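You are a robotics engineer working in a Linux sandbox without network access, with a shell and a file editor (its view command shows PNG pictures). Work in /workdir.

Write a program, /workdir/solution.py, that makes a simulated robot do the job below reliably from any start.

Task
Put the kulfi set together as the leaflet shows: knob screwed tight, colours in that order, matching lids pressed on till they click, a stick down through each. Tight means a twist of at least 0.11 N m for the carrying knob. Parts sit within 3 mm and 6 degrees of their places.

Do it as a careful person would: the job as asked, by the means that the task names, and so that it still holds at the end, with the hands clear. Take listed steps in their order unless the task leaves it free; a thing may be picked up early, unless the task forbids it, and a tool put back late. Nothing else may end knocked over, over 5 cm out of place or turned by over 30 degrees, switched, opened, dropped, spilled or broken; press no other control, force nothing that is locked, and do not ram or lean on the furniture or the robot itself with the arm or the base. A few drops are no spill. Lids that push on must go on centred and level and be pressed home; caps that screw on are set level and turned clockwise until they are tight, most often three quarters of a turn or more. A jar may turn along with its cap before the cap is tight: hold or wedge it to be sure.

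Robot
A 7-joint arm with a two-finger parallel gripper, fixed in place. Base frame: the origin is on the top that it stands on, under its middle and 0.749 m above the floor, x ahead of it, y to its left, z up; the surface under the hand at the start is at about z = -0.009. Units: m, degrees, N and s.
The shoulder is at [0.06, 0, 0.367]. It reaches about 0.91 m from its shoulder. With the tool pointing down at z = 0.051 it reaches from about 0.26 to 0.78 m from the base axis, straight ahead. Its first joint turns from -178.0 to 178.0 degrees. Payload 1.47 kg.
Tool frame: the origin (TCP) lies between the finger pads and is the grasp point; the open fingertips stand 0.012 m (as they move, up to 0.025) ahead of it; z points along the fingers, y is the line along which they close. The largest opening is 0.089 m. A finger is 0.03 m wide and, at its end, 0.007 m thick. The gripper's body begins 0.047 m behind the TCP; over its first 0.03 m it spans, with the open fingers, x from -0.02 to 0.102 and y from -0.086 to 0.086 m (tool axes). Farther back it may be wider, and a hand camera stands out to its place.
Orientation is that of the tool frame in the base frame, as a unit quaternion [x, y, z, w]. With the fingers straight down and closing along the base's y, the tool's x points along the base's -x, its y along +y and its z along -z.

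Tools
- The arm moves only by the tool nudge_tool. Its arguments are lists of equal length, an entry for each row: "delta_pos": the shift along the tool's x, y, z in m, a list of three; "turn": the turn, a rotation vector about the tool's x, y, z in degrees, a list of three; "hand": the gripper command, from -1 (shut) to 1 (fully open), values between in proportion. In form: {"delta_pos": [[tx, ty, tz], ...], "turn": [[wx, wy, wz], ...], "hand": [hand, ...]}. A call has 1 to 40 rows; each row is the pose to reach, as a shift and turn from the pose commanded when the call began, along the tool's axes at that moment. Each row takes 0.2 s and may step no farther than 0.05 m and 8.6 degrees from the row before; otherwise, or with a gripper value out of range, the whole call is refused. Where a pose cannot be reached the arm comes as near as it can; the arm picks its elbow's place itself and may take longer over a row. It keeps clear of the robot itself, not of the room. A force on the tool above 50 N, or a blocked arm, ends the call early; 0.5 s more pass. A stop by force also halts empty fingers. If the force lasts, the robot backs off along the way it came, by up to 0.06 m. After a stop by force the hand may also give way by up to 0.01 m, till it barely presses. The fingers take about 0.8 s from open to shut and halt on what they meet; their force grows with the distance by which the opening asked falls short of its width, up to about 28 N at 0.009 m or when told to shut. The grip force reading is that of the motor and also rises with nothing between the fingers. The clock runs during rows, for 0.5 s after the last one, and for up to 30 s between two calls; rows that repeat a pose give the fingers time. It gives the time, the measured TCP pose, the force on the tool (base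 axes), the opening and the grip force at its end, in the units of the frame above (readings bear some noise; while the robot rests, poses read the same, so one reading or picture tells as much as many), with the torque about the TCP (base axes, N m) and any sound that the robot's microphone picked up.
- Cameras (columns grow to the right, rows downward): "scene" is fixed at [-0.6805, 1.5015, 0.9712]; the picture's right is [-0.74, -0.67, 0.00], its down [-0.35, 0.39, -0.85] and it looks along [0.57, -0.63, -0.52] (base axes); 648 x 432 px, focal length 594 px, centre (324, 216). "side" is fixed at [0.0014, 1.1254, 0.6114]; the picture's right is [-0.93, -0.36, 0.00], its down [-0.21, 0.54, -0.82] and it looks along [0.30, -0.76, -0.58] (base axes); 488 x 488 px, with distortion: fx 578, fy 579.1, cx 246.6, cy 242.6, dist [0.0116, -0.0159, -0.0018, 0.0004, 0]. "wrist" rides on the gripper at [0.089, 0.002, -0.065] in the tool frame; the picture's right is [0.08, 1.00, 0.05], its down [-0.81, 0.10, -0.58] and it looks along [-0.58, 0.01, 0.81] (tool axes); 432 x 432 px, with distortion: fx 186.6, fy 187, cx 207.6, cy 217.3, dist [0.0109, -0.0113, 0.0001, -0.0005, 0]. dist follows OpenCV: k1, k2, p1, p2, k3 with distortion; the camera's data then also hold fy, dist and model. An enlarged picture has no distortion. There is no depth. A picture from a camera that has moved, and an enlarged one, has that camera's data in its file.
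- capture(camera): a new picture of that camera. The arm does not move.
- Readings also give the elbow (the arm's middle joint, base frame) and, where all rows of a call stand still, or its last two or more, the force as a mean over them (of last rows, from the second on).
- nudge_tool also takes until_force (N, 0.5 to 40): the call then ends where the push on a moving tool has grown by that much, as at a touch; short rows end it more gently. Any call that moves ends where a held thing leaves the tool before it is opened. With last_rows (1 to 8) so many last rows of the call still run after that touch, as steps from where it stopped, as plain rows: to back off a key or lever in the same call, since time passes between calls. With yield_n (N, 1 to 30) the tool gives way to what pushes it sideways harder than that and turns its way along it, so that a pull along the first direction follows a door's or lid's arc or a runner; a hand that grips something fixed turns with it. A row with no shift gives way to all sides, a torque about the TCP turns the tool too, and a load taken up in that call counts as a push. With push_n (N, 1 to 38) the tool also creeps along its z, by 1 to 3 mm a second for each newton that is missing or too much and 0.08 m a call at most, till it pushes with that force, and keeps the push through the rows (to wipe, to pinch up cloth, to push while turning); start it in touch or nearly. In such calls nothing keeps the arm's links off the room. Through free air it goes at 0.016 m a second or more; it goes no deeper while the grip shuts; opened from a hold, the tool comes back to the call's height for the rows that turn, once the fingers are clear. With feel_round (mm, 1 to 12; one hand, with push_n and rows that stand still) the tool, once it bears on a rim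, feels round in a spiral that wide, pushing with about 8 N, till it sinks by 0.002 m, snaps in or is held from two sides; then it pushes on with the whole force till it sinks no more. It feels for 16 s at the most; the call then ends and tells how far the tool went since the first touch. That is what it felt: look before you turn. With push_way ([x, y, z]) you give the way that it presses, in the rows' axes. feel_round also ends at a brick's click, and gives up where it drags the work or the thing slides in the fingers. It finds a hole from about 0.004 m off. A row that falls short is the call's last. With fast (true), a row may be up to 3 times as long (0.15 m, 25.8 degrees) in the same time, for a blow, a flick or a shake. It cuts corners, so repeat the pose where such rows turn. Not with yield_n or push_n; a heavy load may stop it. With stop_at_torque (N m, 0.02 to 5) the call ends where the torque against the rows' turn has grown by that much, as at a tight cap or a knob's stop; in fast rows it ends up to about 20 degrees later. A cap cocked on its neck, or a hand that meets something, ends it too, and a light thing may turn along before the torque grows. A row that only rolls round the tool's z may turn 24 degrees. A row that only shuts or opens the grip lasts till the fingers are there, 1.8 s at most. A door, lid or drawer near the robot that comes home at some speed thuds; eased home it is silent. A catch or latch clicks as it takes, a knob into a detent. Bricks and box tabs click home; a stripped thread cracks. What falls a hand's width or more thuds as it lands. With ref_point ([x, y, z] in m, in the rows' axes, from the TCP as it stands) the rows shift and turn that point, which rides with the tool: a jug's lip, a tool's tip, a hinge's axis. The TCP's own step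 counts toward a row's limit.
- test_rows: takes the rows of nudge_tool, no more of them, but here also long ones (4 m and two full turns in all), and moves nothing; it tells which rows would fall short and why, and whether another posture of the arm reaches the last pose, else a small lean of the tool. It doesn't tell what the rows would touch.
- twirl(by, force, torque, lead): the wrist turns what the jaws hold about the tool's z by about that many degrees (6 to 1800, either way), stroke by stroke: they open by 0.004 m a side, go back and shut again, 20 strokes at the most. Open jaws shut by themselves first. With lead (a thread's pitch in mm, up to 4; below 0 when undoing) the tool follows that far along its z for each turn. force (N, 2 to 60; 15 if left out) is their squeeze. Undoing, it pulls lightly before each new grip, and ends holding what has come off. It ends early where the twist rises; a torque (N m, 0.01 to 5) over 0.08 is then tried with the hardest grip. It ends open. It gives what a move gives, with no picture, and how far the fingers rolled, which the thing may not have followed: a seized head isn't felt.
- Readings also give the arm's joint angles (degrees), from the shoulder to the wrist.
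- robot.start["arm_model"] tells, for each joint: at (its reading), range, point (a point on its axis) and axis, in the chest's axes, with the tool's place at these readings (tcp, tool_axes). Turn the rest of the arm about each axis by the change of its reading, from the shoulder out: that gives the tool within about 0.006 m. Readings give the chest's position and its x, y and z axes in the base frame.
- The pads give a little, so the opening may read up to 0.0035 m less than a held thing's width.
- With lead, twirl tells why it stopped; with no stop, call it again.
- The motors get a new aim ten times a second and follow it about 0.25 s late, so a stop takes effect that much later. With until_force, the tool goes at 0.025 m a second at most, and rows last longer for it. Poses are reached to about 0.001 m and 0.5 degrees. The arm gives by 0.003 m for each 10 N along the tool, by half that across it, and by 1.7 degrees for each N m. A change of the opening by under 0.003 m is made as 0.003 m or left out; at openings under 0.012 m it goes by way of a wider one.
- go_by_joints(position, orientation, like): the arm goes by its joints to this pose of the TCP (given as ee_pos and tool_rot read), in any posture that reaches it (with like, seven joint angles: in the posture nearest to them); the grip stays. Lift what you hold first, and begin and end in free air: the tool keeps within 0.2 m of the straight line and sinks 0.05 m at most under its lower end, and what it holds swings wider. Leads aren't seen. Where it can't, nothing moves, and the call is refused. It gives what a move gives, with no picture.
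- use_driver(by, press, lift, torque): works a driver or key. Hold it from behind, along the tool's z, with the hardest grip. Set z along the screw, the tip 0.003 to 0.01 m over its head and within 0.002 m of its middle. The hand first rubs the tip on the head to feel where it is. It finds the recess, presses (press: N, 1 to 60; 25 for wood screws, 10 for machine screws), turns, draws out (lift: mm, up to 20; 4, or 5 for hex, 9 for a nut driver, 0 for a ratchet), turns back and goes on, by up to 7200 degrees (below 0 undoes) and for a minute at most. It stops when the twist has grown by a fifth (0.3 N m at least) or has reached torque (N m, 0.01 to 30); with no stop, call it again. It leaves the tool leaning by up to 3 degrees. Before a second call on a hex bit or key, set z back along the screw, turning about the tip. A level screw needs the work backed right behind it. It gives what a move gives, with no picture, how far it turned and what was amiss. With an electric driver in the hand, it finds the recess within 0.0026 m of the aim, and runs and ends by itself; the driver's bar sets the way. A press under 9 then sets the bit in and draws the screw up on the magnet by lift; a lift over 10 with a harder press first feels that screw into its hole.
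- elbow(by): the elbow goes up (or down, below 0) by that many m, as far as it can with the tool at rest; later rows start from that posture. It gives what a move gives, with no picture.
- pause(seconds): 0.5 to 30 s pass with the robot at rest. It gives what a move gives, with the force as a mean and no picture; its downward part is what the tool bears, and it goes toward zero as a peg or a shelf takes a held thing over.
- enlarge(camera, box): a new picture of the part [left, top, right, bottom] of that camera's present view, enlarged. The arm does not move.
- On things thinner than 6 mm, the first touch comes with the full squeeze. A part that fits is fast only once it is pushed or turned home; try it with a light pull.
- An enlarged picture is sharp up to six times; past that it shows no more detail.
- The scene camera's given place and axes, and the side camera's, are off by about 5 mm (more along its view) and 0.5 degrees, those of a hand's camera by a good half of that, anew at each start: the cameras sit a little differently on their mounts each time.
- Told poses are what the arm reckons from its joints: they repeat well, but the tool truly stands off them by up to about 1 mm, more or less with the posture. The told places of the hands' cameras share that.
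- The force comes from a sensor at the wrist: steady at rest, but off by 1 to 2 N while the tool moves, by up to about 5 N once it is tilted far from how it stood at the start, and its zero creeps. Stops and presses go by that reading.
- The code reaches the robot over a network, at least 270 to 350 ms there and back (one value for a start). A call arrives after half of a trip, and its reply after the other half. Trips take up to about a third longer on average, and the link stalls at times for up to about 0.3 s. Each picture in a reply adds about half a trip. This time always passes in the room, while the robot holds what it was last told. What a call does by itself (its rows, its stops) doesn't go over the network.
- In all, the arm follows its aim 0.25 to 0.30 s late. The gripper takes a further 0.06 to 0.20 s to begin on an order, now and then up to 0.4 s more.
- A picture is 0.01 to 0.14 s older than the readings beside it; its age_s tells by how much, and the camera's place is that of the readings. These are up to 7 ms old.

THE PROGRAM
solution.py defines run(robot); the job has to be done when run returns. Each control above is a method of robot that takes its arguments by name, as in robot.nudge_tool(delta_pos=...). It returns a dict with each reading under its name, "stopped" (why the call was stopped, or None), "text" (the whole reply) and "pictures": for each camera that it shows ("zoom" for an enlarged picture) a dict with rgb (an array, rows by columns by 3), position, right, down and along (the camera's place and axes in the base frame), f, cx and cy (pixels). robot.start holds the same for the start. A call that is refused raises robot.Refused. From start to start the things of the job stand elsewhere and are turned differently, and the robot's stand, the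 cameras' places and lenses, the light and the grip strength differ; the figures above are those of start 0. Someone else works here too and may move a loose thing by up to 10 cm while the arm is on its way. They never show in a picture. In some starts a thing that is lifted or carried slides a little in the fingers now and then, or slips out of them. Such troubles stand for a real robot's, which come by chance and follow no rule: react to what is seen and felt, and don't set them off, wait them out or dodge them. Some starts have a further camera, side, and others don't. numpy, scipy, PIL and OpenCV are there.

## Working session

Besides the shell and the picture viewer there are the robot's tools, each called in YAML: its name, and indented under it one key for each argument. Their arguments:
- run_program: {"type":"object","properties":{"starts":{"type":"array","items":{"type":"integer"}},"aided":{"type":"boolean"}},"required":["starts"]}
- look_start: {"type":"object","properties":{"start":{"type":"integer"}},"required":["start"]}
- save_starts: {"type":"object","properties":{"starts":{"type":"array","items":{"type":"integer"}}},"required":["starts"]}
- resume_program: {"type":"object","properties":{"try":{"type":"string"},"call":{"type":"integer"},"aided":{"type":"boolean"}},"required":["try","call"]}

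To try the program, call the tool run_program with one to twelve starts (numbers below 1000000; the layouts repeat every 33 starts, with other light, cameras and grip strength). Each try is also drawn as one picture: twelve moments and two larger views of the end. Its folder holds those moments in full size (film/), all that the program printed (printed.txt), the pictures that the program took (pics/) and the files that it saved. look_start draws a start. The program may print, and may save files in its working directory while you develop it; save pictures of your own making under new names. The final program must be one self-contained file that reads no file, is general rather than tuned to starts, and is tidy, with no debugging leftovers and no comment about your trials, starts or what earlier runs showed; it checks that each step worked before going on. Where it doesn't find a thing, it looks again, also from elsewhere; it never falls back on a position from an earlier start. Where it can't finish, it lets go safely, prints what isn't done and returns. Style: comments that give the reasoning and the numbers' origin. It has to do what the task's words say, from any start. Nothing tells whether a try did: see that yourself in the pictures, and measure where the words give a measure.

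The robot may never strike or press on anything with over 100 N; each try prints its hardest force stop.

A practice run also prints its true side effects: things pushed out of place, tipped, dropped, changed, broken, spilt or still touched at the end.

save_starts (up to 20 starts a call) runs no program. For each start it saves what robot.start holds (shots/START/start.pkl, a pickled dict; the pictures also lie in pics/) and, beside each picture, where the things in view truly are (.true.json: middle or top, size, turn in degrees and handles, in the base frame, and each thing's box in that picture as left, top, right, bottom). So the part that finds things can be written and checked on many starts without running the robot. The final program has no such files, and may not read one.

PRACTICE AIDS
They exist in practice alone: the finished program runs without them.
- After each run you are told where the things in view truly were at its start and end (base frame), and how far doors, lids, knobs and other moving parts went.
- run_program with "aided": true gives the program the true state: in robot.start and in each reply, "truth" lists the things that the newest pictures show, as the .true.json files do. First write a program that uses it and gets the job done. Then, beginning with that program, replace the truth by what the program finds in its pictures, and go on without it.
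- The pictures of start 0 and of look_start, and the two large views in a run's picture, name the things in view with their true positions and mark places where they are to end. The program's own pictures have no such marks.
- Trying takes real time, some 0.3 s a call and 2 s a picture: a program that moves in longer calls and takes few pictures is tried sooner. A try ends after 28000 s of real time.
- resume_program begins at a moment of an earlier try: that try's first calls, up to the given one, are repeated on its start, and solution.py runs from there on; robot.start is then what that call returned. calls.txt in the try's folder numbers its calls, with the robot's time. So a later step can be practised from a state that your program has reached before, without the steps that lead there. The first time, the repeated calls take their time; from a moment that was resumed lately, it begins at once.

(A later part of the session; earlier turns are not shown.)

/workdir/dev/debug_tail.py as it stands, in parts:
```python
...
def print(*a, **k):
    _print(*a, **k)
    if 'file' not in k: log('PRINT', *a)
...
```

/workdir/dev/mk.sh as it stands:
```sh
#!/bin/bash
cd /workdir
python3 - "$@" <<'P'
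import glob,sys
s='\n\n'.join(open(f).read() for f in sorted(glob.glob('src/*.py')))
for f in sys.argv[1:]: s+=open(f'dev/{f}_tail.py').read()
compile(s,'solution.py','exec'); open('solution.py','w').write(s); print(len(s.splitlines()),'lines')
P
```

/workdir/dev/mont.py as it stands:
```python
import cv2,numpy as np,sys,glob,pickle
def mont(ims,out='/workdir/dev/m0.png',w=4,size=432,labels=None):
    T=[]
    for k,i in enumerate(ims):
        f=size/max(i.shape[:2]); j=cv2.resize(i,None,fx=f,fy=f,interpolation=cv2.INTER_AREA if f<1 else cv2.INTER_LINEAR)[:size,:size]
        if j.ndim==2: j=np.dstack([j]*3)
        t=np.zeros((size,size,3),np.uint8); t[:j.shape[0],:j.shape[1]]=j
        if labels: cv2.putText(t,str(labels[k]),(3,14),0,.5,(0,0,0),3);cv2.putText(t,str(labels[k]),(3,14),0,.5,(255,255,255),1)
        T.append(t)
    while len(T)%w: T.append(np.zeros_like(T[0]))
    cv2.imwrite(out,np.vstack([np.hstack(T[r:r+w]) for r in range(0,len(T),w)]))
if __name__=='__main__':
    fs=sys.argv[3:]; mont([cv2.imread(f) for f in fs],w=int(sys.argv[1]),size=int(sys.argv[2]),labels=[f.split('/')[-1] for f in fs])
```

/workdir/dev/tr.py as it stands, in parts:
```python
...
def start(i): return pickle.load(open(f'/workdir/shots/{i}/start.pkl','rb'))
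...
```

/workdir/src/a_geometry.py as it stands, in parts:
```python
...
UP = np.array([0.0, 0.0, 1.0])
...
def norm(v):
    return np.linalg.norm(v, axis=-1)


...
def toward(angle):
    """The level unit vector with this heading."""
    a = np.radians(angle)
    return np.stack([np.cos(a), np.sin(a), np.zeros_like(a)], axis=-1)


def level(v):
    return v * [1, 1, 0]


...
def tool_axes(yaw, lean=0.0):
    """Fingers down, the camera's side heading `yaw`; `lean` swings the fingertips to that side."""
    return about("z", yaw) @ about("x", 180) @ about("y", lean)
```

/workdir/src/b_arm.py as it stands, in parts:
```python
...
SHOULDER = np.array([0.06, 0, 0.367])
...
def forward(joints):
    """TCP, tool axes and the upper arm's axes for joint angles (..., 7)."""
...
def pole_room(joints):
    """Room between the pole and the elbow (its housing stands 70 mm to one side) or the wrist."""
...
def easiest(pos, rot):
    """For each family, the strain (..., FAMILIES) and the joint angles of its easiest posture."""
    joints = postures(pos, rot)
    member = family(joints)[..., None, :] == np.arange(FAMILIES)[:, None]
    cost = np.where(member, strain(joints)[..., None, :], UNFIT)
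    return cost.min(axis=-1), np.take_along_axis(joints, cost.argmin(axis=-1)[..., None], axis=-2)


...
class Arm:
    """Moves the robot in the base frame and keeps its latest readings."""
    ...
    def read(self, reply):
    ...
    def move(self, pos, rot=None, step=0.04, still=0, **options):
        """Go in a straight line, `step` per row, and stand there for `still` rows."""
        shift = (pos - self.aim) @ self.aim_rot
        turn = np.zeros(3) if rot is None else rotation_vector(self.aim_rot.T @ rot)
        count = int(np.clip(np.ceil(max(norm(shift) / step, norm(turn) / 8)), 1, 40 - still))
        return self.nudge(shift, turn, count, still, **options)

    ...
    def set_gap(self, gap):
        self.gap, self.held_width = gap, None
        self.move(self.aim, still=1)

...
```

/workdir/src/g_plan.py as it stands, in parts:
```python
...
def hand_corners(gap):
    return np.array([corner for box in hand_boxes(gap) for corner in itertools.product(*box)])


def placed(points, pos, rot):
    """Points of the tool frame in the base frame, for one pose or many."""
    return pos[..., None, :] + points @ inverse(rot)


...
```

```bash
cd /workdir && cut -c1-330 runs/020_start67/log.txt | head -70
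```

```text
[62 81s] take_stock #0
      black knob [ 290.2 -124.8   -3.2] tilt 0.0 m 0.78
      green mould [ 45.6 363.4  -8.6] tilt 0.0 m 0.84
      pink mould [-52.4 384.5 -11.7] tilt 0.0 m 0.85
      yellow mould [252.8 374.6  -4.8] tilt 0.0 m 0.98
      yellow mould [168.3 317.5  -2.9] tilt 0.0 m 0.92
      green mould [245.1 474.2  -7.3] tilt 0.0 m 0.88
      pink mould [283.4 291.8  -3.8] tilt 0.0 m 0.85
      yellow lid [ 220.2 -247.4   -1.7] tilt 0.0 m 0.72
      yellow lid [220.6 -81.3  -2.3] tilt 0.0 m 0.75
      pink lid [ 403.6 -158.6   -4. ] tilt 0.0 m 0.71
      pink lid [ 372.4 -226.    -1.7] tilt 0.0 m 0.72
      green lid [ 292.9 -253.5   -2.4] tilt 0.0 m 0.71
      green lid [369.5 -79.6  -2.8] tilt 0.0 m 0.72
      stick [381.9 384.7  -0.2] tilt 2.0 m 0.67
      stick [348.1 377.   -0.3] tilt 1.8 m 0.53
      stick [391.5 339.8  -0.2] tilt 2.9 m 0.55
      stick [356.6 333.2  -0.2] tilt 1.8 m 0.51
      stick [372.  428.7  -0.2] tilt 2.2 m 0.64
      stick [339.  420.7  -0.2] tilt 1.8 m 0.66
[62 81s] study black stand [293.3 120.6  -9.5] tilt 0.0 m 0.75 s 1.001 mount [ 0.7  2.5  5.2  4.2 -1.7  1. ] ['pink', 'green', 'yellow']
[62 81s] persist> ======== black knob r 0.263 real 90
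[63 101s] approach> grip [ 291.8 -126.2   40.5] yaw -11 lean -5 q [-10. -33. -19. 157. -11.  60.  20.]
[66 108s] approach at [ -5.  -4. -26. 165.  -3.  23.  12.]
[67 108s]   #1 recheck black knob [ 288.8 -125.    -5.8] tilt 0.0 m 0.79 d(tool) [-0.7  1.1  2.7] turn [0. 0. 0.]
[67 108s] recheck black knob [ 288.8 -125.    -5.8] tilt 0.0 m 0.79
[70 115s] grip opening 31.9 of 31.2 held [ 1.8  0.1 43.5] F [-0.1 -0.1  0.2] q [-13.  17.  -7. 162.  34.   6. -14.]
[70 115s] approach> grip [295.2 121.7 151.9] yaw 3 lean -5 q [ 32. -33.  -4. 158.  -3.  60.   0.]
[75 124s] approach at [ 33. -29.  -5. 161.  -4.  53.   1.]
[76 124s]   #2 measure_held black knob [292.8 120.4 179.5] tilt 0.1 m 0.48 d(tool) [-0.6 -0.3 -0.2] turn [-0.2  0.   0. ]
[77 124s]   #3 measure black stand [293.2 120.7  -9.2] tilt 0.0 m 0.78 d(tool) [-0.1 -0.2 -0.3] turn [-0. -0. -0.]
[80 131s] lower False off [0. 0. 0.] foot-seat [-0.2 -0.   4.9] F [-0.4 -0.3  0.1] q [ 32. -16.  -5. 165.  -3.  36.   0.]
[82 133s]   #4 measure_held black knob [293.2 120.6 179.2] tilt 0.2 m 0.49 d(tool) [-0.  -0.1  0.2] turn [ 0.  -0.1 -0. ]
[83 133s]   #5 measure black stand [293.1 120.5  -9.4] tilt 0.0 m 0.79 d(tool) [-0.2 -0.  -0.1] turn [ 0. -0. -0.]
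[86 140s] lower False off [0. 0. 0.] foot-seat [ 0.2 -0.4  4.8] F [-0.3  0.1  0.3] q [ 32. -16.  -5. 166.  -3.  36.  -0.]
[89 146s] lower False off [0.8 0.5 0. ] foot-seat [1.3 1.  6.1] F [-0.4  0.4  0.4] q [ 32. -16.  -5. 165.  -3.  36.  -1.]
[92 151s] lower False off [-0.8 -0.5  0. ] foot-seat [-0.5  0.2  4.3] F [-0.7  0.1 -0.1] q [ 32. -16.  -5. 166.  -3.  36.  -0.]
[95 156s] lower False off [0. 1. 0.] foot-seat [0.7 0.4 5.5] F [-0.3 -0.2  0.1] q [ 32. -16.  -5. 165.  -3.  36.  -1.]
[98 162s] lower False off [-0. -1.  0.] foot-seat [-0.  -0.5  4.7] F [-0.3  0.4  0.2] q [ 31. -16.  -4. 166.  -2.  36.  -1.]
[101 167s] lower False off [-0.8  0.5  0. ] foot-seat [-0.6  0.1  4.5] F [-0.5 -0.1  0.5] q [ 31. -16.  -4. 166.  -2.  36.  -1.]
[104 172s] lower False off [ 0.8 -0.5  0. ] foot-seat [ 0.9 -0.5  5.8] F [-0.6 -0.   0.2] q [ 31. -16.  -4. 165.  -2.  36.  -1.]
[106 175s]   #6 measure_held black knob [294.5 119.3 179.5] tilt 0.3 m 0.45 d(tool) [0.3 0.1 0.2] turn [ 0.  -0.5 -0. ]
[107 175s]   #7 measure black stand [293.2 120.6  -9.5] tilt 0.1 m 0.79 d(tool) [-0.1 -0.   0. ] turn [ 0.  -0.1  0. ]
[110 182s] lower False off [0. 0. 0.] foot-seat [-0.  -0.1  4.7] F [-0.1 -0.4  0.4] q [ 30. -17.  -3. 166.  -2.  35.  -1.]
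[113 187s] lower False off [ 1.8 -0.   0. ] foot-seat [2.  0.3 6.2] F [-0.  -0.1  0.6] q [ 30. -17.  -3. 166.  -2.  36.  -1.]
[116 193s] lower True off [-1.8 -0.   0. ] foot-seat [-1.1 -0.5 -0.2] F [ 1.6 -1.8  0.4] q [ 30. -16.  -3. 166.  -2.  34.  -1.]
[117 195s] approach> grip [293.4 120.6 152. ] yaw 93 lean 0 q [ 32. -38.  -4. 162.  -3.  56. -90.]
[122 204s] approach at [ 32. -34.  -5. 166.  -4.  48. -90.]
[123 204s]   #8 measure black knob [293.6 119.9 107.9] tilt 0.3 m 0.72 d(tool) [-0.7 -0.   0.3] turn [ 0.2 -0.2 -0. ]
[126 210s] grip opening 31.9 of 31.2 held [ 0.1 -0.1 43.7] F [ 0.  -0.4  0.6] q [ 32. -19.  -6. 170.  -4.  29. -90.]
[177 328s] screw True M [ 8.  0. 32.] F [-0.1 -0.7  0.3] z [293.6 120.7 146.3]
[180 332s]   #9 measure black knob [293.7 121.2 102.7] tilt 0.6 m 0.56 d(tool) [-0.2 -0.3  5.5] turn [ 0.6 -0.1 -0. ]
[180 332s] persist> ======== pink mould r 0.239 real 310
[182 341s] approach> grip [282.4 290.  105.8] yaw 7 lean 5 q [ 48. -24.   4. 142.   3.  56. -10.]
[185 346s] approach at [ 47. -14.   6. 152.   4.  37. -11.]
[186 346s]   #10 recheck pink mould [283.5 291.3  -5.6] tilt 0.0 m 0.89 d(tool) [-0.5  0.4  1.8] turn [0. 0. 0.]
[186 346s] recheck pink mould [283.5 291.3  -5.6] tilt 0.0 m 0.89
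[189 353s] grip opening 42.7 of 44.0 held [ -7.1   0.  109.6] F [-0.1 -0.7  0.5] q [ 46.   8.   6. 155.   0.  12.  -9.]
[189 353s] approach> grip [293.2  58.2 108.1] yaw -124 lean 5 q [  3. -47.  12. 155.   5.  74. 120.]
[194 364s] approach at [  2. -40.  17. 166.   8.  56. 120.]
[195 364s]   #11 measure_held pink mould [293.   58.2 120.3] tilt 0.6 m 0.78 d(tool) [-2.9 -0.2  0.4] turn [-0.1  0.7 -0. ]
[196 364s]   #12 measure pink ring [293.8  58.5  -9.2] tilt 1.9 m 0.55 d(tool) [-0.4 -0.8 -0.3] turn [-0.3 -1.8 -0. ]
[201 377s] lower True off [0. 0. 0.] foot-seat [-0.4 -0.6 -0.9] F [0.2 0.3 0.6] q [ -6. -11.  24. 173.   3.  19. 125.]
[204 382s]   #13 measure pink mould [292.7  57.   -1.1] tilt 0.3 m 0.91 d(tool) [-1.   0.9 -0.2] turn [0.  0.3 0. ]
[204 382s] persist> ======== pink mould r 0.298 real 364
[206 386s] approach> grip [-50.6 383.5  97.9] yaw -136 lean -5 q [134. -18. -27. 135.  -5.  57. 140.]
[209 392s] approach at [126.  -6. -21. 144.   2.  37. 133.]
[210 392s]   #14 recheck pink mould [-51.4 384.   -9.7] tilt 0.0 m 0.84 d(tool) [ 1.  -0.  -2.1] turn [0. 0. 0.]
[210 392s] recheck pink mould [-51.4 384.   -9.7] tilt 0.0 m 0.84
[213 399s] grip opening 42.0 of 44.0 held [  6.5   0.2 109.7] F [-0.2 -0.9  0.5] q [126.  15. -18. 146.  25.  18. 115.]
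```

```bash
cd /workdir && grep -n "REFUSED" runs/020_start86/log.txt | cut -c1-300| head -3; tail -12 runs/020_start86/calls.txt | cut -c1-400; ls runs/013_start20; cut -c1-260 runs/013_start20/printed.txt | head -60
```

```text
46:[172 344s] REFUSED go_by_joints it found no way there; nothing moved [ 27.  -8.  26. 127. 151. -82.  71.]
73:[220 437s] REFUSED go_by_joints it found no way there; nothing moved [-68.  41. 142. 144. 154. -71.  90.]
76:[220 437s] REFUSED go_by_joints it found no way there; nothing moved [-67.  41. 141. 144. 154. -72. -90.]
209 415.8 s enlarge
210 418.5 s nudge_tool
211 419.8 s nudge_tool
212 422.4 s go_by_joints
213 422.8 s test_rows
214 425.1 s nudge_tool
215 425.4 s enlarge
216 427.4 s nudge_tool
217 430.3 s nudge_tool
218 432.0 s nudge_tool
219 435.3 s nudge_tool
220 437.0 s nudge_tool
calls.txt
film
film.png
pics
pics.pkl
printed.txt
solution.py
go t 1.1 p [457.3 275.6 338.9] err [-0.4  0.4 -0.4] [ 0.11 -0.11  0.11] F [0.4, 0.4, -0.2] M [-0.07, 0.07, 0.0] gap 0.0403 0.0  
jump t 5.0 p [361.4  -0.3 406.9] err [-0.3 -0.3 -0.1] [-0.11 -0.11 -0.11] F [-0.1, 0.2, -0.2] M [-0.01, -0.03, -0.01] gap 0.0403 0.0  
   like [  0. -35.   0. 135.   0.  80.   0.] got [  0.1 -35.2  -0.1 135.2  -0.1  79.9   0.2]
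jump t 6.8 p [448.9 183.3 521. ] err [0.2 0.  0.2] [-0.3   0.18  0.11] F [0.3, 0.0, -0.1] M [0.02, -0.03, 0.1] gap 0.0403 0.1  
   like [ 25. -39.  -8. 139.  39.  41. -32.] got [ 25.5 -38.3  -8.9 138.8  37.6  41.5 -31.8]
jump t 9.1 p [479.3 186.4 569.6] err [ 0.3  0.5 -0.6] [ 0.02 -0.1   0.03] F [0.4, 0.1, -0.1] M [0.03, -0.08, 0.13] gap 0.0403 0.0  
   like [ 49. -42. -17. 143.  77.   3. -65.] got [ 50.2 -42.1 -17.  143.1  77.9   2.2 -65.8]
jump t 11.3 p [412.9 147.3 420.4] err [-0.1  0.6 -0. ] [ 0.08 -0.1  -0.18] F [0.3, 0.4, 0.1] M [-0.03, -0.01, 0.05] gap 0.0403 0.1  
   like [ 74. -46. -25. 147. 116. -36. -98.] got [ 74.1 -45.7 -24.7 147.6 115.3 -35.8 -96.6]
jump t 13.6 p [184.1  79.9 320.1] err [ 0.1 -0.1  0.1] [ 0.06 -0.22  0.16] F [0.3, 0.6, -0.1] M [-0.07, 0.04, -0.01] gap 0.0403 0.1  
   like [  99.  -49.  -33.  151.  155.  -74. -130.] got [  98.6  -49.3  -32.9  151.5  154.5  -74.3 -129.9]
-60 every row is in reach
-30 every row is in reach
30 every row is in reach
60 every row is in reach
0 every row is in reach
go t 17.3 p [183.7  79.7 250.2] err [-0.3 -0.3  0.2] [-0.14  0.08  0.05] F [0.22, 0.43, -0.66] M [-0.05, 0.04, 0.0] gap 0.0403 0.0  
      [  98.7  -44.9  -39.4  160.2  149.2  -61.3 -128.4]
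go t 18.9 p [184.   80.5 200. ] err [0.  0.5 0. ] [-0.14  0.08  0.05] F [0.21, 0.52, -0.5] M [-0.06, 0.01, -0.01] gap 0.0403 0.1  
      [ 100.5  -37.9  -45.7  164.7  144.8  -49.6 -126.7]
go t 20.6 p [184.3  79.3 150.3] err [ 0.3 -0.7  0.3] [-0.11 -0.03  0.05] F [0.39, 0.61, -0.62] M [-0.04, 0.02, 0.0] gap 0.0403 0.0  
      [ 105.6  -26.6  -54.5  167.6  140.7  -35.2 -125. ]
go t 22.1 p [183.7  79.9 109.6] err [-0.3 -0.1 -0.4] [-0.11 -0.03  0.05] F [0.05, 0.44, -1.32] M [-0.02, 0.02, 0.0] gap 0.0403 0.1  
      [ 121.8  -13.4  -72.1  167.9  141.   -20.7 -125.5]
go t 24.9 p [184.3  79.5 199.8] err [ 0.3 -0.5 -0.2] [-0.11 -0.03  0.05] F [-0.15, -0.2, 0.39] M [0.02, 0.01, 0.0] gap 0.0403 0.0  
      [  98.9  -37.   -44.9  164.6  145.6  -49.  -128.4]
go t 26.7 p [183.9  79.8 299.9] err [-0.1 -0.2 -0.1] [-0.11 -0.03  0.05] F [-0.14, 0.07, 0.46] M [0.0, 0.01, 0.0] gap 0.0403 0.1  
      [  97.2  -47.7  -34.1  154.   153.8  -70.4 -130.8]
```

```bash
cd /workdir && grep -n -B4 -A1 "REFUSED" runs/020_start67/log.txt | cut -c1-200| head -30; echo; sed -n '40,78p' runs/020_start86/log.txt | cut -c1-200; grep study runs/020_start86/log.txt
```

```text
104-[282 529s]   #26 recheck yellow mould [168.7 317.3  -5.5] tilt 0.0 m 0.93 d(tool) [0.2 0.4 2.7] turn [0. 0. 0.]
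105-[282 529s] recheck yellow mould [168.7 317.3  -5.5] tilt 0.0 m 0.93
106-[285 536s] grip opening 42.0 of 44.0 held [ -0.    0.5 109.8] F [-0.5 -0.6  0.6] q [ 63.   6.   8. 157.  -2.  18.  33.]
107-[285 536s] approach> grip [237.2  89.2 108.2] yaw -177 lean 0 q [ 96. -39. -43. 143. 153. -70.  40.]
108:[287 541s] REFUSED go_by_joints it found no way there; nothing moved [ 71. -70.   0. 150.   3.   0.  29.]
109-[287 541s] PRINT mould: the arm would not go there: it found no way there; nothing moved
110-[287 541s] approach> grip [237.2  89.1 108.2] yaw 3 lean 0 q [  96.  -39.  -43.  143.  153.  -70. -140.]
111:[287 541s] REFUSED go_by_joints it found no way there; nothing moved [ 71. -70.   0. 150.   3.   0.  29.]
112-[287 541s] PRINT mould: the arm would not go there: it found no way there; nothing moved
113-[287 541s] approach> grip [237.2  89.2 108.2] yaw -177 lean 0 q [-84.  39. 137. 143. 153. -70.  40.]
114:[287 541s] REFUSED go_by_joints it found no way there; nothing moved [ 71. -70.   0. 150.   3.   0.  29.]
115-[287 541s] PRINT mould: the arm would not go there: it found no way there; nothing moved
116-[287 541s] approach> grip [237.2  89.1 108.2] yaw 3 lean 0 q [ -84.   39.  137.  143.  153.  -70. -140.]
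117:[287 541s] REFUSED go_by_joints it found no way there; nothing moved [ 71. -70.   0. 150.   3.   0.  29.]
118-[287 541s] PRINT mould: the arm would not go there: it found no way there; nothing moved
119-[287 541s] approach> grip [237.2  89.2 108.2] yaw -57 lean 0 q [ 96. -39. -43. 143. 153. -70. -80.]
120:[287 541s] REFUSED go_by_joints it found no way there; nothing moved [ 71. -70.   0. 150.   3.   0.  29.]
121-[287 541s] PRINT mould: the arm would not go there: it found no way there; nothing moved
122-[287 541s] approach> grip [237.2  89.1 108.2] yaw 123 lean 0 q [ 96. -39. -43. 143. 153. -70. 100.]
123:[287 541s] REFUSED go_by_joints it found no way there; nothing moved [ 71. -70.   0. 150.   3.   0.  29.]
124-[287 541s] PRINT mould: the arm would not go there: it found no way there; nothing moved

[162 324s] approach> grip [252.4 265.  117.9] yaw 166 lean 0 q [-22.  31.  99. 117. 148. -71.  50.]
[166 332s] approach at [-12.  31.  84. 126. 142. -57.  54.]
[167 332s]   #6 recheck pink mould [252.6 265.2   1.3] tilt 0.0 m 0.88 d(tool) [-0.3  0.1  0.7] turn [0. 0. 0.]
[167 332s] recheck pink mould [252.6 265.2   1.3] tilt 0.0 m 0.88
[170 339s] grip opening 46.7 of 47.5 held [ -0.4   0.2 115.8] F [-0.  -0.2  0.8] q [  6.  37.  63. 132. 127. -42.  68.]
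[170 339s] approach> grip [255.9  38.1 121.7] yaw 119 lean 0 q [ 76. -37. -41. 142. 155. -70. 100.]
[172 344s] REFUSED go_by_joints it found no way there; nothing moved [ 27.  -8.  26. 127. 151. -82.  71.]
[172 344s] PRINT mould: the arm would not go there: it found no way there; nothing moved
[172 344s] approach> grip [255.9  38.1 121.7] yaw 119 lean 0 q [-104.   37.  139.  142.  155.  -70.  100.]
[175 351s] approach at [-101.   31.  130.  151.  151.  -54.  101.]
[176 351s]   #7 measure_held pink mould [257.5  36.5 128.4] tilt 0.4 m 0.84 d(tool) [-1.2 -0.   0.4] turn [-0.1 -0.3 -0. ]
[177 351s]   #8 measure pink ring [255.3  37.8  -2.5] tilt 0.1 m 0.68 d(tool) [ 0.1 -0.8 -0.4] turn [-0.1 -0.   0. ]
[182 363s] lower True off [0. 0. 0.] foot-seat [ 0.2 -0.4 -0.6] F [-0.1  0.1  0.6] q [-59.  15.  82. 156. 146. -26. 104.]
[185 368s]   #9 measure pink mould [253.6  39.8   6.7] tilt 0.7 m 0.88 d(tool) [ 1.4 -0.1 -0.5] turn [-0.1  0.7 -0. ]
[185 368s] persist> ======== pink mould r 0.253 real 357
[187 373s] approach> grip [ 19.6 363.2 111.9] yaw 114 lean 0 q [ 33.  31.  86. 109. 147. -72. 100.]
[190 380s] approach at [ 40.  36.  76. 118. 139. -60. 107.]
[191 380s]   #10 recheck pink mould [ 20.  363.6  -2.8] tilt 0.0 m 0.83 d(tool) [-0.5  0.1 -1.3] turn [0. 0. 0.]
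[191 380s] recheck pink mould [ 20.  363.6  -2.8] tilt 0.0 m 0.83
[194 387s] grip opening 46.0 of 47.5 held [ -0.6   0.3 116.1] F [-0.3 -0.3  1.1] q [ 52.  44.  60. 123. 125. -47. 118.]
[194 387s] approach> grip [241.7 176.1 121.7] yaw 86 lean 0 q [-59.  30. 124. 132. 153. -68. 130.]
[199 398s] approach at [-52.  25. 111. 140. 151. -54. 130.]
[200 398s]   #11 measure_held pink mould [242.2 174.6 128.4] tilt 0.3 m 0.82 d(tool) [-0.7 -0.4 -0.2] turn [-0.  -0.3 -0. ]
[201 398s]   #12 measure pink ring [241.6 175.1  -2.6] tilt 0.3 m 0.63 d(tool) [-0.4 -0.6 -0.2] turn [ 0.1 -0.3  0. ]
[206 410s] lower True off [0. 0. 0.] foot-seat [ 0.2  0.  -0.1] F [-0.1  0.1  0.9] q [-13.  23.  69. 147. 137. -32. 143.]
[209 415s]   #13 measure pink mould [240.3 177.    6.7] tilt 0.5 m 0.92 d(tool) [ 1.1  0.  -0.7] turn [-0.1  0.5 -0. ]
[209 415s] persist> ======== green mould r 0.185 real 413
[211 420s] approach> grip [134.  259.4 118.7] yaw 156 lean 0 q [-23.  30. 118. 129. 152. -69.  60.]
[214 425s] approach at [-13.  25. 103. 138. 149. -52.  61.]
[215 425s]   #14 recheck green mould [134.  259.6   0.8] tilt 0.0 m 0.86 d(tool) [-0.1  0.2  2. ] turn [0. 0. 0.]
[215 425s] recheck green mould [134.  259.6   0.8] tilt 0.0 m 0.86
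[218 432s] grip opening 46.5 of 47.5 held [ -0.2  -0.3 116.1] F [-0.3  0.   1.8] q [ 21.  26.  66. 144. 132. -34.  77.]
[218 432s] approach> grip [185.4 135.5 121.7] yaw 133 lean -0 q [-68.  41. 142. 144. 154. -71.  90.]
[220 437s] REFUSED go_by_joints it found no way there; nothing moved [-68.  41. 142. 144. 154. -71.  90.]
[220 437s] PRINT mould: the arm would not go there: it found no way there; nothing moved
[220 437s] approach> grip [185.6 135.5 121.7] yaw -47 lean -0 q [-67.  41. 141. 144. 154. -72. -90.]
[220 437s] REFUSED go_by_joints it found no way there; nothing moved [-67.  41. 141. 144. 154. -72. -90.]
[220 437s] PRINT mould: the arm would not go there: it found no way there; nothing moved
[220 437s] approach> grip [185.4 135.5 121.7] yaw 143 lean -0 q [112. -41. -38. 144. 154. -71.  80.]
[63 88s] study black stand [248.8 107.1  -2.8] tilt 0.0 m 0.77 s 1.079 mount [ 1.8 -1.8  3.5  0.4 -1.  -1.3] ['pink', 'green', 'yellow']
```

```bash
cd /workdir && python3 - <<'P'
import pickle,numpy as np
S=pickle.load(open('shots/20/start.pkl','rb'))
am=S['arm_model']
print(am)
print(S['text'][:1500])
P
```

```text
{'at': [18.22, 5.06, 16.94, 117.6, -1.73, 57.58, -143.95], 'range': [[-175.0, 175.0], [-116.0, 118.0], [-175.0, 175.0], [-3.0, 181.0], [-175.0, 175.0], [-95.0, 178.0], [-175.0, 175.0]], 'point': [[0.06, 0.0, 0.0], [0.06, 0.0, 0.0], [0.0845, 0.0081, 0.2919], [0.1273, 0.0382, 0.2875], [0.3961, 0.2308, 0.1692], [0.3961, 0.2308, 0.1692], [0.4575, 0.2755, 0.0721]], 'axis': [[0.0, 0.0, 1.0], [-0.3126, 0.9499, 0.0], [0.0838, 0.0276, 0.9961], [-0.5747, 0.818, 0.0257], [0.6826, 0.4964, -0.5363], [-0.5881, 0.8088, 0.0002], [-0.0003, 0.0, -1.0]], 'slides': [False, False, False, False, False, False, False], 'tcp': [0.4575, 0.2755, -0.0777], 'tool_axes': [[-1.0, 0.0005, 0.0003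], [0.0005, 1.0, 0.0], [-0.0003, 0.0, -1.0]]}
t: 0.0
ee_pos: [0.4577, 0.2752, 0.2893]
tool_rot: [0.001, 1.0, 0.0, 0.0]
force: [0.0, 0.0, 0.0]
moment: [0.0, 0.0, 0.0]
finger_gap: 0.0888
gripper_force: 0.1
joint angles: [18.2, 5.1, 16.9, 117.6, -1.7, 57.6, -143.9]
elbow: [0.1272, 0.0379, 0.6539]
chest position: [0.0, -0.0001, 0.3672]
chest axes: [[1.0, -0.0004, 0.0], [0.0004, 1.0, 0.0], [0.0, 0.0, 1.0]]
```

```bash
cd /workdir && sed -n '28,40p' runs/020_start86/log.txt | cut -c1-200; sed -n '98,103p' runs/020_start67/log.txt | cut -c1-200; cat > dev/probe_tail.py <<'P'


def run(robot):
    np.set_printoptions(precision=0, suppress=True, linewidth=200)
    arm = Arm(robot)
    arm.set_gap(0.042)
    arm.move(level(arm.pos) + 0.42 * UP)
    def go(q):
        p, r, _ = forward(np.array(q, float))
        try:
            arm.read(robot.go_by_joints(position=p.tolist(), like=list(map(float, q)), orientation=Rotation.from_matrix(r).as_quat().tolist()))
            return True
        except robot.Refused as e:
            return False
    def walk(q):
        q = np.array(q, float)
        if go(q):
            print('direct', q, arm.joints - q); return
        q0 = arm.joints; n = int(abs(q - q0).max() / 6) + 1; bad = []
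        for k, x in enumerate(np.linspace(q0, q, n + 1)[1:]):
            if not go(x): bad.append((k + 1, x))
        print('REFUSED', q, 'steps', n, 'bad', [k for k, x in bad], 'first', bad[0][1] if bad else '', 'end', arm.joints - q)
    for q in ([30, -35, 0, 135, 0, 80, 0], [66, -25, 5, 140, 2, 60, 29], [71, -70, 0, 150, 3, 0, 29], [45, -70, 0, 150, 3, 0, 29], [80, -70, 0, 150, 3, 0, 29],
              [15, -70, 0, 150, 3, 0, 29], [45, -70, 0, 150, 3, 0, 29], [45, -70, 0, 150, 153, 0, 29], [76, -37, -41, 142, 155, -70, 100], [112, -41, -38, 144, 154, -71, 80],
              [112, -41, -38, 144, 154, -60, 80], [112, -41, -38, 144, 154, -90, 80], [96, -39, -43, 143, 153, -70, 40], [96, -39, -43, 143, 153, -70, 170], [96, -39, -43, 143, 153, -70, -170],
              [96, -39, -43, 143, 153, -70, 0], [96, -39, -43, 143, 153, -93, 0], [96, -39, -43, 143, 153, -70, 0], [96, -39, -43, 165, 153, -70, 0]):
        walk(q)
P
dev/mk.sh probe
```

```text
[71 123s] approach> grip [256.  111.3 167.7] yaw 0 lean -20 q [ 30. -27.  -1. 153.  -0.  74.   0.]
[76 132s] approach at [ 30. -25.   0. 154.  -0.  70.  -0.]
[77 132s]   #2 measure_held black knob [248.9 107.  195.7] tilt 0.1 m 0.39 d(tool) [ 0.3  0.1 -0.6] turn [ 0.   0.1 -0. ]
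[78 132s]   #3 measure black stand [248.8 107.5  -2.5] tilt 0.1 m 0.77 d(tool) [ 0.1 -0.3 -0.3] turn [-0. -0. -0.]
[81 140s] lower True off [0. 0. 0.] foot-seat [-1.  -0.6  2.1] F [-2.1 -0.3  1.4] q [ 29. -14.   0. 159.   0.  55.  -0.]
[82 142s] approach> grip [248.8 107.6 169.5] yaw -50 lean 0 q [102. -31. -54. 146. 150. -57. -90.]
[91 162s] approach at [104. -29. -57. 148. 150. -53. -90.]
[92 162s]   #4 measure black knob [247.6 107.3 125.4] tilt 0.4 m 0.51 d(tool) [-0.9  0.6 -1. ] turn [-0.3 -0.2 -0. ]
[95 169s] grip opening 34.0 of 33.7 held [-0.  -0.1 45.6] F [ 0.3 -0.3  0.6] q [117. -18. -75. 152. 149. -37. -92.]
[157 312s] screw True M [-2. -5. 35.] F [ 0.2 -0.2  1.1] z [248.4 107.4 162.7]
[160 317s]   #5 measure black knob [248.1 107.2 118.6] tilt 0.4 m 0.56 d(tool) [ 0.8 -0.1  5.8] turn [-0.4  0.   0. ]
[160 317s] persist> ======== pink mould r 0.200 real 304
[162 324s] approach> grip [252.4 265.  117.9] yaw 166 lean 0 q [-22.  31.  99. 117. 148. -71.  50.]
[268 502s]   #24 measure green ring [347.3  87.1  -8.2] tilt 2.3 m 0.56 d(tool) [ 1.1 -0.4 -1.3] turn [-1.1 -2.   0. ]
[273 515s] lower True off [0. 0. 0.] foot-seat [-0.9 -0.9 -1.8] F [-0.1 -0.1  0.2] q [ 24.   0.  -7. 163.  -0.  17.  27.]
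[276 520s]   #25 measure green mould [349.7  87.3  -0.3] tilt 0.5 m 0.92 d(tool) [-0.9  0.5  0. ] turn [-0.1  0.5  0. ]
[276 520s] persist> ======== yellow mould r 0.198 real 519
[278 524s] approach> grip [168.3 317.5 106.8] yaw -31 lean 0 q [ 68. -26.   3. 143.   1.  63.  30.]
[281 529s] approach at [ 65. -17.   7. 153.   3.  44.  29.]
1400 lines
```

run_program:
  starts: [20]
  aided: true

```text
start 20: the program ran to its end; ended at 65 s after 36 calls; force stops 0; side effects: none; picture: runs/021_start20/film.png
truly, at the start (base frame, m): kulfi stand middle [0.248, 0.107, 0.064], turned -84.0 degrees; pink kulfi mould middle [0.252, 0.265, 0.053], turned 133.0 degrees; bamboo stick middle [0.334, 0.34, 0.086], turned -61.0 degrees; green kulfi mould middle [0.133, 0.259, 0.053], turned -47.0 degrees; bamboo stick middle [0.296, 0.333, 0.086], turned -77.0 degrees; yellow kulfi mould middle [0.187, 0.35, 0.053], turned -52.0 degrees; bamboo stick middle [0.321, 0.39, 0.086], turned -77.0 degrees; pink kulfi mould middle [0.019, 0.363, 0.05], turned -49.0 degrees; bamboo stick middle [0.29, 0.379, 0.086], turned -89.0 degrees; green kulfi mould middle [0.181, 0.444, 0.053], turned -112.0 degrees; bamboo stick middle [0.314, 0.437, 0.086], turned -40.0 degrees; yellow kulfi mould middle [0.095, 0.414, 0.053], turned 128.0 degrees; bamboo stick middle [0.278, 0.428, 0.086], turned -78.0 degrees; carrying knob middle [0.28, -0.069, 0.02], turned -48.0 degrees; pink mould lid middle [0.38, -0.15, 0.013], turned 150.0 degrees; green mould lid middle [0.209, -0.116, 0.013], turned 1.0 degrees
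truly, at the end (base frame, m): kulfi stand middle [0.248, 0.107, 0.064], turned -84.0 degrees; pink kulfi mould middle [0.252, 0.265, 0.053], turned 133.0 degrees; bamboo stick middle [0.334, 0.34, 0.086], turned -61.0 degrees; green kulfi mould middle [0.133, 0.259, 0.053], turned -47.0 degrees; bamboo stick middle [0.296, 0.333, 0.086], turned -77.0 degrees; yellow kulfi mould middle [0.187, 0.35, 0.053], turned -52.0 degrees; bamboo stick middle [0.321, 0.39, 0.086], turned -77.0 degrees; pink kulfi mould middle [0.019, 0.363, 0.05], turned -49.0 degrees; bamboo stick middle [0.29, 0.379, 0.086], turned -89.0 degrees; green kulfi mould middle [0.181, 0.444, 0.053], turned -112.0 degrees; bamboo stick middle [0.314, 0.437, 0.086], turned -40.0 degrees; yellow kulfi mould middle [0.095, 0.414, 0.053], turned 128.0 degrees; bamboo stick middle [0.278, 0.428, 0.086], turned -78.0 degrees; carrying knob middle [0.28, -0.069, 0.02], turned -48.0 degrees; pink mould lid middle [0.38, -0.15, 0.013], turned 150.0 degrees; green mould lid middle [0.209, -0.116, 0.013], turned 1.0 degrees
direct [ 30. -35.   0. 135.   0.  80.   0.] [-1.  0.  1.  0.  1.  0. -1.]
direct [ 66. -25.   5. 140.   2.  60.  29.] [-2.  0.  2. -0.  1.  0. -1.]
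REFUSED [ 71. -70.   0. 150.   3.   0.  29.] steps 11 bad [] first  end [-1.  0.  1. -0.  4.  0. -3.]
direct [ 45. -70.   0. 150.   3.   0.  29.] [-0.  0.  0. -0.  3.  0. -2.]
direct [ 80. -70.   0. 150.   3.   0.  29.] [-1.  0.  1. -0.  6.  0. -5.]
direct [ 15. -70.   0. 150.   3.   0.  29.] [ 0.  0.  0.  0.  2. -0. -2.]
direct [ 45. -70.   0. 150.   3.   0.  29.] [-1.  0.  1.  0.  5. -0. -4.]
direct [ 45. -70.   0. 150. 153.   0.  29.] [-1.  0.  2.  0. -3.  0.  5.]
direct [ 76. -37. -41. 142. 155. -70. 100.] [-4.  2.  2. -0.  2.  1. -3.]
direct [112. -41. -38. 144. 154. -71.  80.] [-5.  2.  2. -0.  2.  2. -4.]
direct [112. -41. -38. 144. 154. -60.  80.] [-4.  2.  2. -0.  3.  1. -4.]
direct [112. -41. -38. 144. 154. -90.  80.] [-6.  3.  3. -0.  1.  2. -5.]
direct [ 96. -39. -43. 143. 153. -70.  40.] [ 3. -2. -1.  0. -2. -1.  3.]
direct [ 96. -39. -43. 143. 153. -70. 170.] [-6.  3.  3. -0.  3.  2. -5.]
direct [  96.  -39.  -43.  143.  153.  -70. -170.] [ 1. -1. -0.  0. -1. -0.  1.]
direct [ 96. -39. -43. 143. 153. -70.   0.] [-2.  1.  1. -0.  1.  1. -2.]
direct [ 96. -39. -43. 143. 153. -93.   0.] [ 1. -1. -0.  0. -0. -0.  1.]
direct [ 96. -39. -43. 143. 153. -70.   0.] [ 1. -0. -1.  0. -0. -0.  1.]
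REFUSED [ 96. -39. -43. 165. 153. -70.   0.] steps 4 bad [3, 4] first [ 96. -39. -43. 160. 153. -70.   0.] end [ -2.   1.   1. -11.   1.   1.  -2.]
```

```bash
cd /workdir && cat dev/ld.py; cat > dev/t1.py <<'P'
import sys; sys.path.insert(0,'dev')
import glob
exec('\n'.join(open(f).read() for f in sorted(glob.glob('src/*.py'))))
np.set_printoptions(precision=3, suppress=True, linewidth=200)
def bulge(a,b):
    path,rots,_=forward(np.linspace(np.array(a,float),np.array(b,float),13))
    print('bulge',norm(path - np.linspace(path[0], path[-1], 13)).max().round(3), 'ends',path[0],path[-1],'minz',path[:,2].min().round(3), 'pole', pole_room(np.linspace(np.array(a,float),np.array(b,float),13)).min().round(3))
    pts=placed(hand_corners(0.042),path,rots)
    print('   col', norm(level(pts-SHOULDER)).min(axis=-1))
bulge([66,-25,5,140,2,60,29],[71,-70,0,150,3,0,29])
bulge([-23,30,118,129,152,-69,60],[-68,41,142,144,154,-71,90])
bulge([-22,31,99,117,148,-71,50],[27,-8,26,127,151,-82,71])
bulge([96,-39,-43,154,153,-70,0],[96,-39,-43,160,153,-70,0])
P
python3 dev/t1.py; grep -c . runs/020_start86/log.txt; tail -12 runs/020_start86/log.txt | cut -c1-200;  tail -4 runs/020_start67/calls.txt
```

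```text
import pickle,sys,numpy as np,cv2,time,glob
sys.path.insert(0,'/workdir/dev')
from mont import mont
np.set_printoptions(precision=4,suppress=True,linewidth=200)
def src(*names):
    return '\n\n'.join(open(f).read() for f in sorted(glob.glob('/workdir/src/*.py')) if not names or f.split('/')[-1][0] in names[0])
def data(k,run='019'): return pickle.load(open(f'/workdir/runs/{run}_start{k}/data.pkl','rb'))
KS=[33,36,40,45,48,52,53,61]
bulge 0.082 ends [0.176 0.345 0.34 ] [0.16  0.279 0.77 ] minz 0.34 pole 0.088
   col [0.287 0.277 0.266 0.254 0.241 0.227 0.212 0.196 0.18  0.163 0.145 0.121 0.085]
bulge 0.007 ends [0.137 0.257 0.326] [0.189 0.139 0.329] minz 0.326 pole 0.154
   col [0.164 0.159 0.155 0.151 0.147 0.143 0.14  0.137 0.134 0.131 0.128 0.126 0.119]
bulge 0.048 ends [0.253 0.266 0.328] [0.281 0.089 0.395] minz 0.304 pole 0.096
   col [0.217 0.211 0.205 0.199 0.194 0.189 0.183 0.178 0.173 0.168 0.163 0.157 0.151]
bulge 0.001 ends [0.19  0.051 0.277] [0.165 0.025 0.258] minz 0.258 pole 0.196
   col [0.084 0.082 0.08  0.077 0.075 0.072 0.07  0.067 0.064 0.061 0.058 0.055 0.052]
105
    ~~~~~~~~~~~^^^^^^^^^^^^^^
  File "solution.py", line 1063, in travel
    self.arm.travel(joints, np.concatenate([hand_corners(self.arm.gap)] + load), self.room)
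    ~~~~~~~~~~~~~~~^^^^^^^^^^^^^^^^^^^^^^^^^^^^^^^^^^^^^^^^^^^^^^^^^^^^^^^^^^^^^^^^^^^^^^^^
  File "solution.py", line 354, in travel
    self.swing_to(via)
    ~~~~~~~~~~~~~^^^^^
  File "solution.py", line 320, in swing_to
    raise Setback(f"the arm would not go there: {refusal}") from None
<run_path>.Setback: the arm would not go there: it found no way there; nothing moved

[220 437s] end real 439.52390003204346
284 534.1 s nudge_tool
285 535.8 s nudge_tool
286 539.1 s nudge_tool
287 540.9 s nudge_tool
```

```bash
cd /workdir && cat > dev/probe_tail.py <<'P'


def run(robot):
    np.set_printoptions(precision=0, suppress=True, linewidth=200)
    arm = Arm(robot)
    arm.set_gap(0.042)
    arm.move(level(arm.pos) + 0.42 * UP)
    msgs = set()
    def go(q):
        p, r, _ = forward(np.array(q, float))
        try:
            arm.read(robot.go_by_joints(position=p.tolist(), like=list(map(float, q)), orientation=Rotation.from_matrix(r).as_quat().tolist()))
            return True
        except robot.Refused as e:
            msgs.add(str(e))
            return False
    def walk(q):
        q = np.array(q, float)
        for k in range(3):
            if go(q):
                if k or abs(arm.joints - q).max() > 8: print('direct', k, q, arm.joints - q)
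                return
        q0 = arm.joints; n = int(abs(q - q0).max() / 8) + 1; bad = []
        for k, x in enumerate(np.linspace(q0, q, n + 1)[1:]):
            if not go(x): bad.append((k + 1, x))
        print('REFUSED', q, 'steps', n, 'bad', [k for k, x in bad], 'first', bad[0][1] if bad else '', 'end', arm.joints - q)
    def post(r, h, z, yaw, fam):
        return easiest(level(SHOULDER) + r * toward(h) + z * UP, tool_axes(h + yaw))[1][fam]
    for q in ([30, -35, 0, 135, 0, 80, 0], [66, -25, 5, 140, 2, 60, 29], [71, -70, 0, 150, 3, 0, 29], [66, -25, 5, 140, 2, 60, 29], [71, -70, 0, 150, 3, 15, 29], [71, -70, 0, 150, 153, -15, 29], [76, -37, -41, 142, 155, -70, 100],
              [27,-8,26,127,151,-82,71], [-22,31,99,117,148,-71,50], [27,-8,26,127,151,-82,71], [-22,31,99,117,148,-71,50]):
        walk(q)
    for fam in (2, 1):
      for z in (0.33, 0.25):
        for yaw in (133, 90, 0):
            walk(post(0.25, 47, z, yaw, fam)); out = []
            for r in np.arange(0.24, 0.11, -0.01):
                if not go(post(r, 47, z, yaw, fam)): out.append(round(r * 1000))
            print(fam, z, yaw, out)
            walk(post(0.25, 47, z, yaw, fam))
      walk(post(0.3, 47, 0.4, yaw, fam))
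    print(msgs)
P
dev/mk.sh probe
```

```text
1414 lines
```

run_program:
  starts: [20]
  aided: true

```text
start 20: the program ran to its end; ended at 257 s after 213 calls; force stops 0; side effects: none; picture: runs/022_start20/film.png
truly, at the start (base frame, m): kulfi stand middle [0.248, 0.107, 0.064], turned -84.0 degrees; pink kulfi mould middle [0.252, 0.265, 0.053], turned 133.0 degrees; bamboo stick middle [0.334, 0.34, 0.086], turned -61.0 degrees; green kulfi mould middle [0.133, 0.259, 0.053], turned -47.0 degrees; bamboo stick middle [0.296, 0.333, 0.086], turned -77.0 degrees; yellow kulfi mould middle [0.187, 0.35, 0.053], turned -52.0 degrees; bamboo stick middle [0.321, 0.39, 0.086], turned -77.0 degrees; pink kulfi mould middle [0.019, 0.363, 0.05], turned -49.0 degrees; bamboo stick middle [0.29, 0.379, 0.086], turned -89.0 degrees; green kulfi mould middle [0.181, 0.444, 0.053], turned -112.0 degrees; bamboo stick middle [0.314, 0.437, 0.086], turned -40.0 degrees; yellow kulfi mould middle [0.095, 0.414, 0.053], turned 128.0 degrees; bamboo stick middle [0.278, 0.428, 0.086], turned -78.0 degrees; carrying knob middle [0.28, -0.069, 0.02], turned -48.0 degrees; pink mould lid middle [0.38, -0.15, 0.013], turned 150.0 degrees; green mould lid middle [0.209, -0.116, 0.013], turned 1.0 degrees
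truly, at the end (base frame, m): kulfi stand middle [0.248, 0.107, 0.064], turned -84.0 degrees; pink kulfi mould middle [0.252, 0.265, 0.053], turned 133.0 degrees; bamboo stick middle [0.334, 0.34, 0.086], turned -61.0 degrees; green kulfi mould middle [0.133, 0.259, 0.053], turned -47.0 degrees; bamboo stick middle [0.296, 0.333, 0.086], turned -77.0 degrees; yellow kulfi mould middle [0.187, 0.35, 0.053], turned -52.0 degrees; bamboo stick middle [0.321, 0.39, 0.086], turned -77.0 degrees; pink kulfi mould middle [0.019, 0.363, 0.05], turned -49.0 degrees; bamboo stick middle [0.29, 0.379, 0.086], turned -89.0 degrees; green kulfi mould middle [0.181, 0.444, 0.053], turned -112.0 degrees; bamboo stick middle [0.314, 0.437, 0.086], turned -40.0 degrees; yellow kulfi mould middle [0.095, 0.414, 0.053], turned 128.0 degrees; bamboo stick middle [0.278, 0.428, 0.086], turned -78.0 degrees; carrying knob middle [0.28, -0.069, 0.02], turned -48.0 degrees; pink mould lid middle [0.38, -0.15, 0.013], turned 150.0 degrees; green mould lid middle [0.209, -0.116, 0.013], turned 1.0 degrees
REFUSED [ 71. -70.   0. 150.   3.   0.  29.] steps 8 bad [] first  end [-1.  0.  1. -0.  5.  0. -3.]
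REFUSED [ 71. -70.   0. 150.   3.  15.  29.] steps 6 bad [] first  end [-1. -0.  1.  0.  4.  0. -3.]
2 0.33 133 [180, 170, 160, 150, 140, 130, 120]
2 0.33 90 [190, 180, 170, 160, 150, 140, 130, 120]
2 0.33 0 [170, 160, 150, 140, 130, 120]
2 0.25 133 [170, 160, 150, 140, 130, 120]
2 0.25 90 [160, 150, 140, 130, 120]
2 0.25 0 [180, 170, 160, 150, 140, 130, 120]
1 0.33 133 [120]
1 0.33 90 [140, 130, 120]
1 0.33 0 []
1 0.25 133 [120]
1 0.25 90 [130, 120]
1 0.25 0 [130, 120]
{'it found no way there; nothing moved'}
```

```bash
cd /workdir && sed -n '21,62p' runs/020_start85/log.txt | cut -c1-210; grep -n "missed\|TEXT" runs/020_start85/log.txt | cut -c1-120
```

```text
[64 90s] study black stand [286.2 168.7  -0.3] tilt 0.0 m 0.76 s 0.960 mount [ 3.2 -1.4  8.7  0.5 -0.8  1.1] ['green', 'yellow', 'pink']
[64 90s] persist> ======== black knob r 0.282 real 99
[65 111s] approach> grip [ 161.8 -101.9   41.8] yaw 25 lean -30 q [ -8. -30. -23. 155. -14.  84.   0.]
[68 118s] approach at [ -5.   1. -29. 162.  -9.  46.  -6.]
[69 118s]   #1 recheck black knob [148.9 -97.4   2.5] tilt 0.0 m 0.66 d(tool) [-1.3  0.2  0.3] turn [0. 0. 0.]
[69 118s] recheck black knob [148.9 -97.4   2.5] tilt 0.0 m 0.66
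[72 125s] grip opening 30.4 of 29.9 held [ 9.2 -0.  41.1] F [ 0.3 -0.1 -0.1] q [ -8.  16. -24. 167.   1.  28. -13.]
[72 125s] approach> grip [295.6 160.8 152.4] yaw -74 lean -30 q [ 79. -37. -61. 150.  -5.  63.  70.]
[77 135s] approach at [ 78. -30. -62. 152.  -0.  57.  63.]
[78 135s]   #2 measure_held black knob [286.4 167.7 183.5] tilt 0.5 m 0.45 d(tool) [ 0.1 -0.3 -0.8] turn [-0.1  0.3  0.1]
[79 135s]   #3 measure black stand [285.9 168.8  -0.3] tilt 0.1 m 0.72 d(tool) [-0.2  0.2  0.1] turn [ 0.1 -0.1  0.1]
[82 143s] lower True off [0. 0. 0.] foot-seat [-0.2  0.5  1.2] F [0.3 2.7 1.3] q [ 99. -20. -84. 155.   8.  44.  52.]
[83 144s] approach> grip [286.  168.6 155.7] yaw 93 lean 0 q [ 43. -33.  -6. 159.  -4.  54. -90.]
[88 155s] approach at [ 42. -30.  -6. 162.  -4.  48. -90.]
[89 155s]   #4 measure black knob [286.6 168.5 113.3] tilt 0.1 m 0.65 d(tool) [-0.5  0.3 -0.6] turn [-0.1 -0.1  0. ]
[92 161s] grip opening 30.8 of 29.9 held [ 0.7  0.  43.1] F [0.3 0.3 0.2] q [ 43. -16.  -7. 166.  -4.  29. -91.]
[118 203s] screw False M [5. 0. 2.] F [ 0.3  3.5 -0.1] z [285.6 169.1 155.2]
[119 204s] PRINT knob: the knob does not get tight
[119 204s] approach> grip [286.  168.6 155.7] yaw 93 lean 0 q [ 43. -33.  -6. 159.  -4.  54. -90.]
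[124 216s] approach at [ 42. -30.  -6. 162.  -4.  48. -90.]
[125 216s]   #5 measure black knob [286.3 169.  113.7] tilt 0.6 m 0.67 d(tool) [-0.2  0.2 -1. ] turn [-0.5  0.4 -0. ]
[128 222s] grip opening 30.4 of 29.9 held [ 0.4 -0.1 43.1] F [ 0.2 -0.1  0.1] q [ 43. -16.  -7. 166.  -4.  30. -90.]
[158 273s] screw False M [7. 1. 2.] F [ 0.1 -0.2 -0.1] z [286.1 168.7 155. ]
[159 275s] PRINT knob: the knob does not get tight
[159 275s] approach> grip [286.  168.6 155.7] yaw 93 lean 0 q [ 43. -33.  -6. 159.  -4.  54. -90.]
[164 286s] approach at [ 43. -30.  -7. 162.  -5.  47. -90.]
[165 286s]   #6 measure black knob [286.7 168.5 112.3] tilt 0.6 m 0.69 d(tool) [-0.5  0.2  0.4] turn [-0.6 -0.1  0. ]
[168 293s] grip opening 30.8 of 29.9 held [ 0.4 -0.2 43. ] F [ 0.6  0.3 -0.1] q [ 43. -16.  -8. 166.  -4.  29. -90.]
[220 413s] screw True M [ 1.  3. 39.] F [ 0.6 -0.3 -0.2] z [286.3 168.5 150.2]
[223 418s]   #7 measure black knob [286.4 168.5 107.7] tilt 0.3 m 0.58 d(tool) [0.1 0.3 5. ] turn [-0.3  0.1 -0. ]
[223 418s] persist> ======== green mould r 0.241 real 385
[225 424s] approach> grip [270.5 430.6 106.8] yaw 106 lean 5 q [  52.    4.   10.  114.    5.   64. -110.]
[228 429s] approach at [  53.   11.   10.  122.    4.   49. -110.]
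[229 429s]   #8 recheck green mould [267.8 430.4   3.6] tilt 0.0 m 0.93 d(tool) [ 0.7 -0.7 -3. ] turn [0. 0. 0.]
[229 429s] recheck green mould [267.8 430.4   3.6] tilt 0.0 m 0.93
[232 436s] grip opening 40.9 of 42.2 held [ -6.7  -0.1 106.2] F [ 0.1 -0.1 -0.3] q [  52.   24.   10.  125.    1.   32. -109.]
[232 436s] approach> grip [276.2 109.8 113.6] yaw -137 lean 5 q [ 28. -44.   1. 154.  -2.  73. 140.]
[237 450s] approach at [ 26. -38.   3. 165.  -1.  57. 140.]
[238 450s]   #9 measure_held green mould [276.6 109.4 129.6] tilt 0.7 m 0.86 d(tool) [-1.6 -0.1  0.8] turn [ 0.1 -0.5  0. ]
[239 450s]   #10 measure green ring [276.1 108.6  -0. ] tilt 1.1 m 0.68 d(tool) [ 0.3 -0.3 -0.2] turn [ 0.  -1.1  0. ]
[244 463s] lower True off [0. 0. 0.] foot-seat [ 0.7  0.7 -1.8] F [-0.2  0.3  0.6] q [ 23. -10.   6. 171.  -6.  23. 144.]
[247 468s]   #11 measure green mould [275.  105.3   8.3] tilt 0.7 m 0.94 d(tool) [ 1.3  0.2 -0.6] turn [0.2 0.7 0. ]
158:[435 821s] PRINT lid: the fingers missed the lid
163:[446 842s] PRINT lid: the fingers missed the lid
168:[457 863s] PRINT lid: the fingers missed the lid
173:[467 880s] TEXT nudge_tool t: 880.4 | ee_pos: [0.184, -0.0218, 0.0476] | tool_rot: [0.963, -0.084, -0.256, -0.023] |
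175:[468 882s] TEXT nudge_tool t: 882.4 | ee_pos: [0.1949, -0.0238, 0.0666] | tool_rot: [0.963, -0.084, -0.256, -0.023] 
181:[478 900s] TEXT nudge_tool t: 900.5 | ee_pos: [0.1818, -0.0199, 0.0479] | tool_rot: [0.962, -0.084, -0.258, -0.023] 
```

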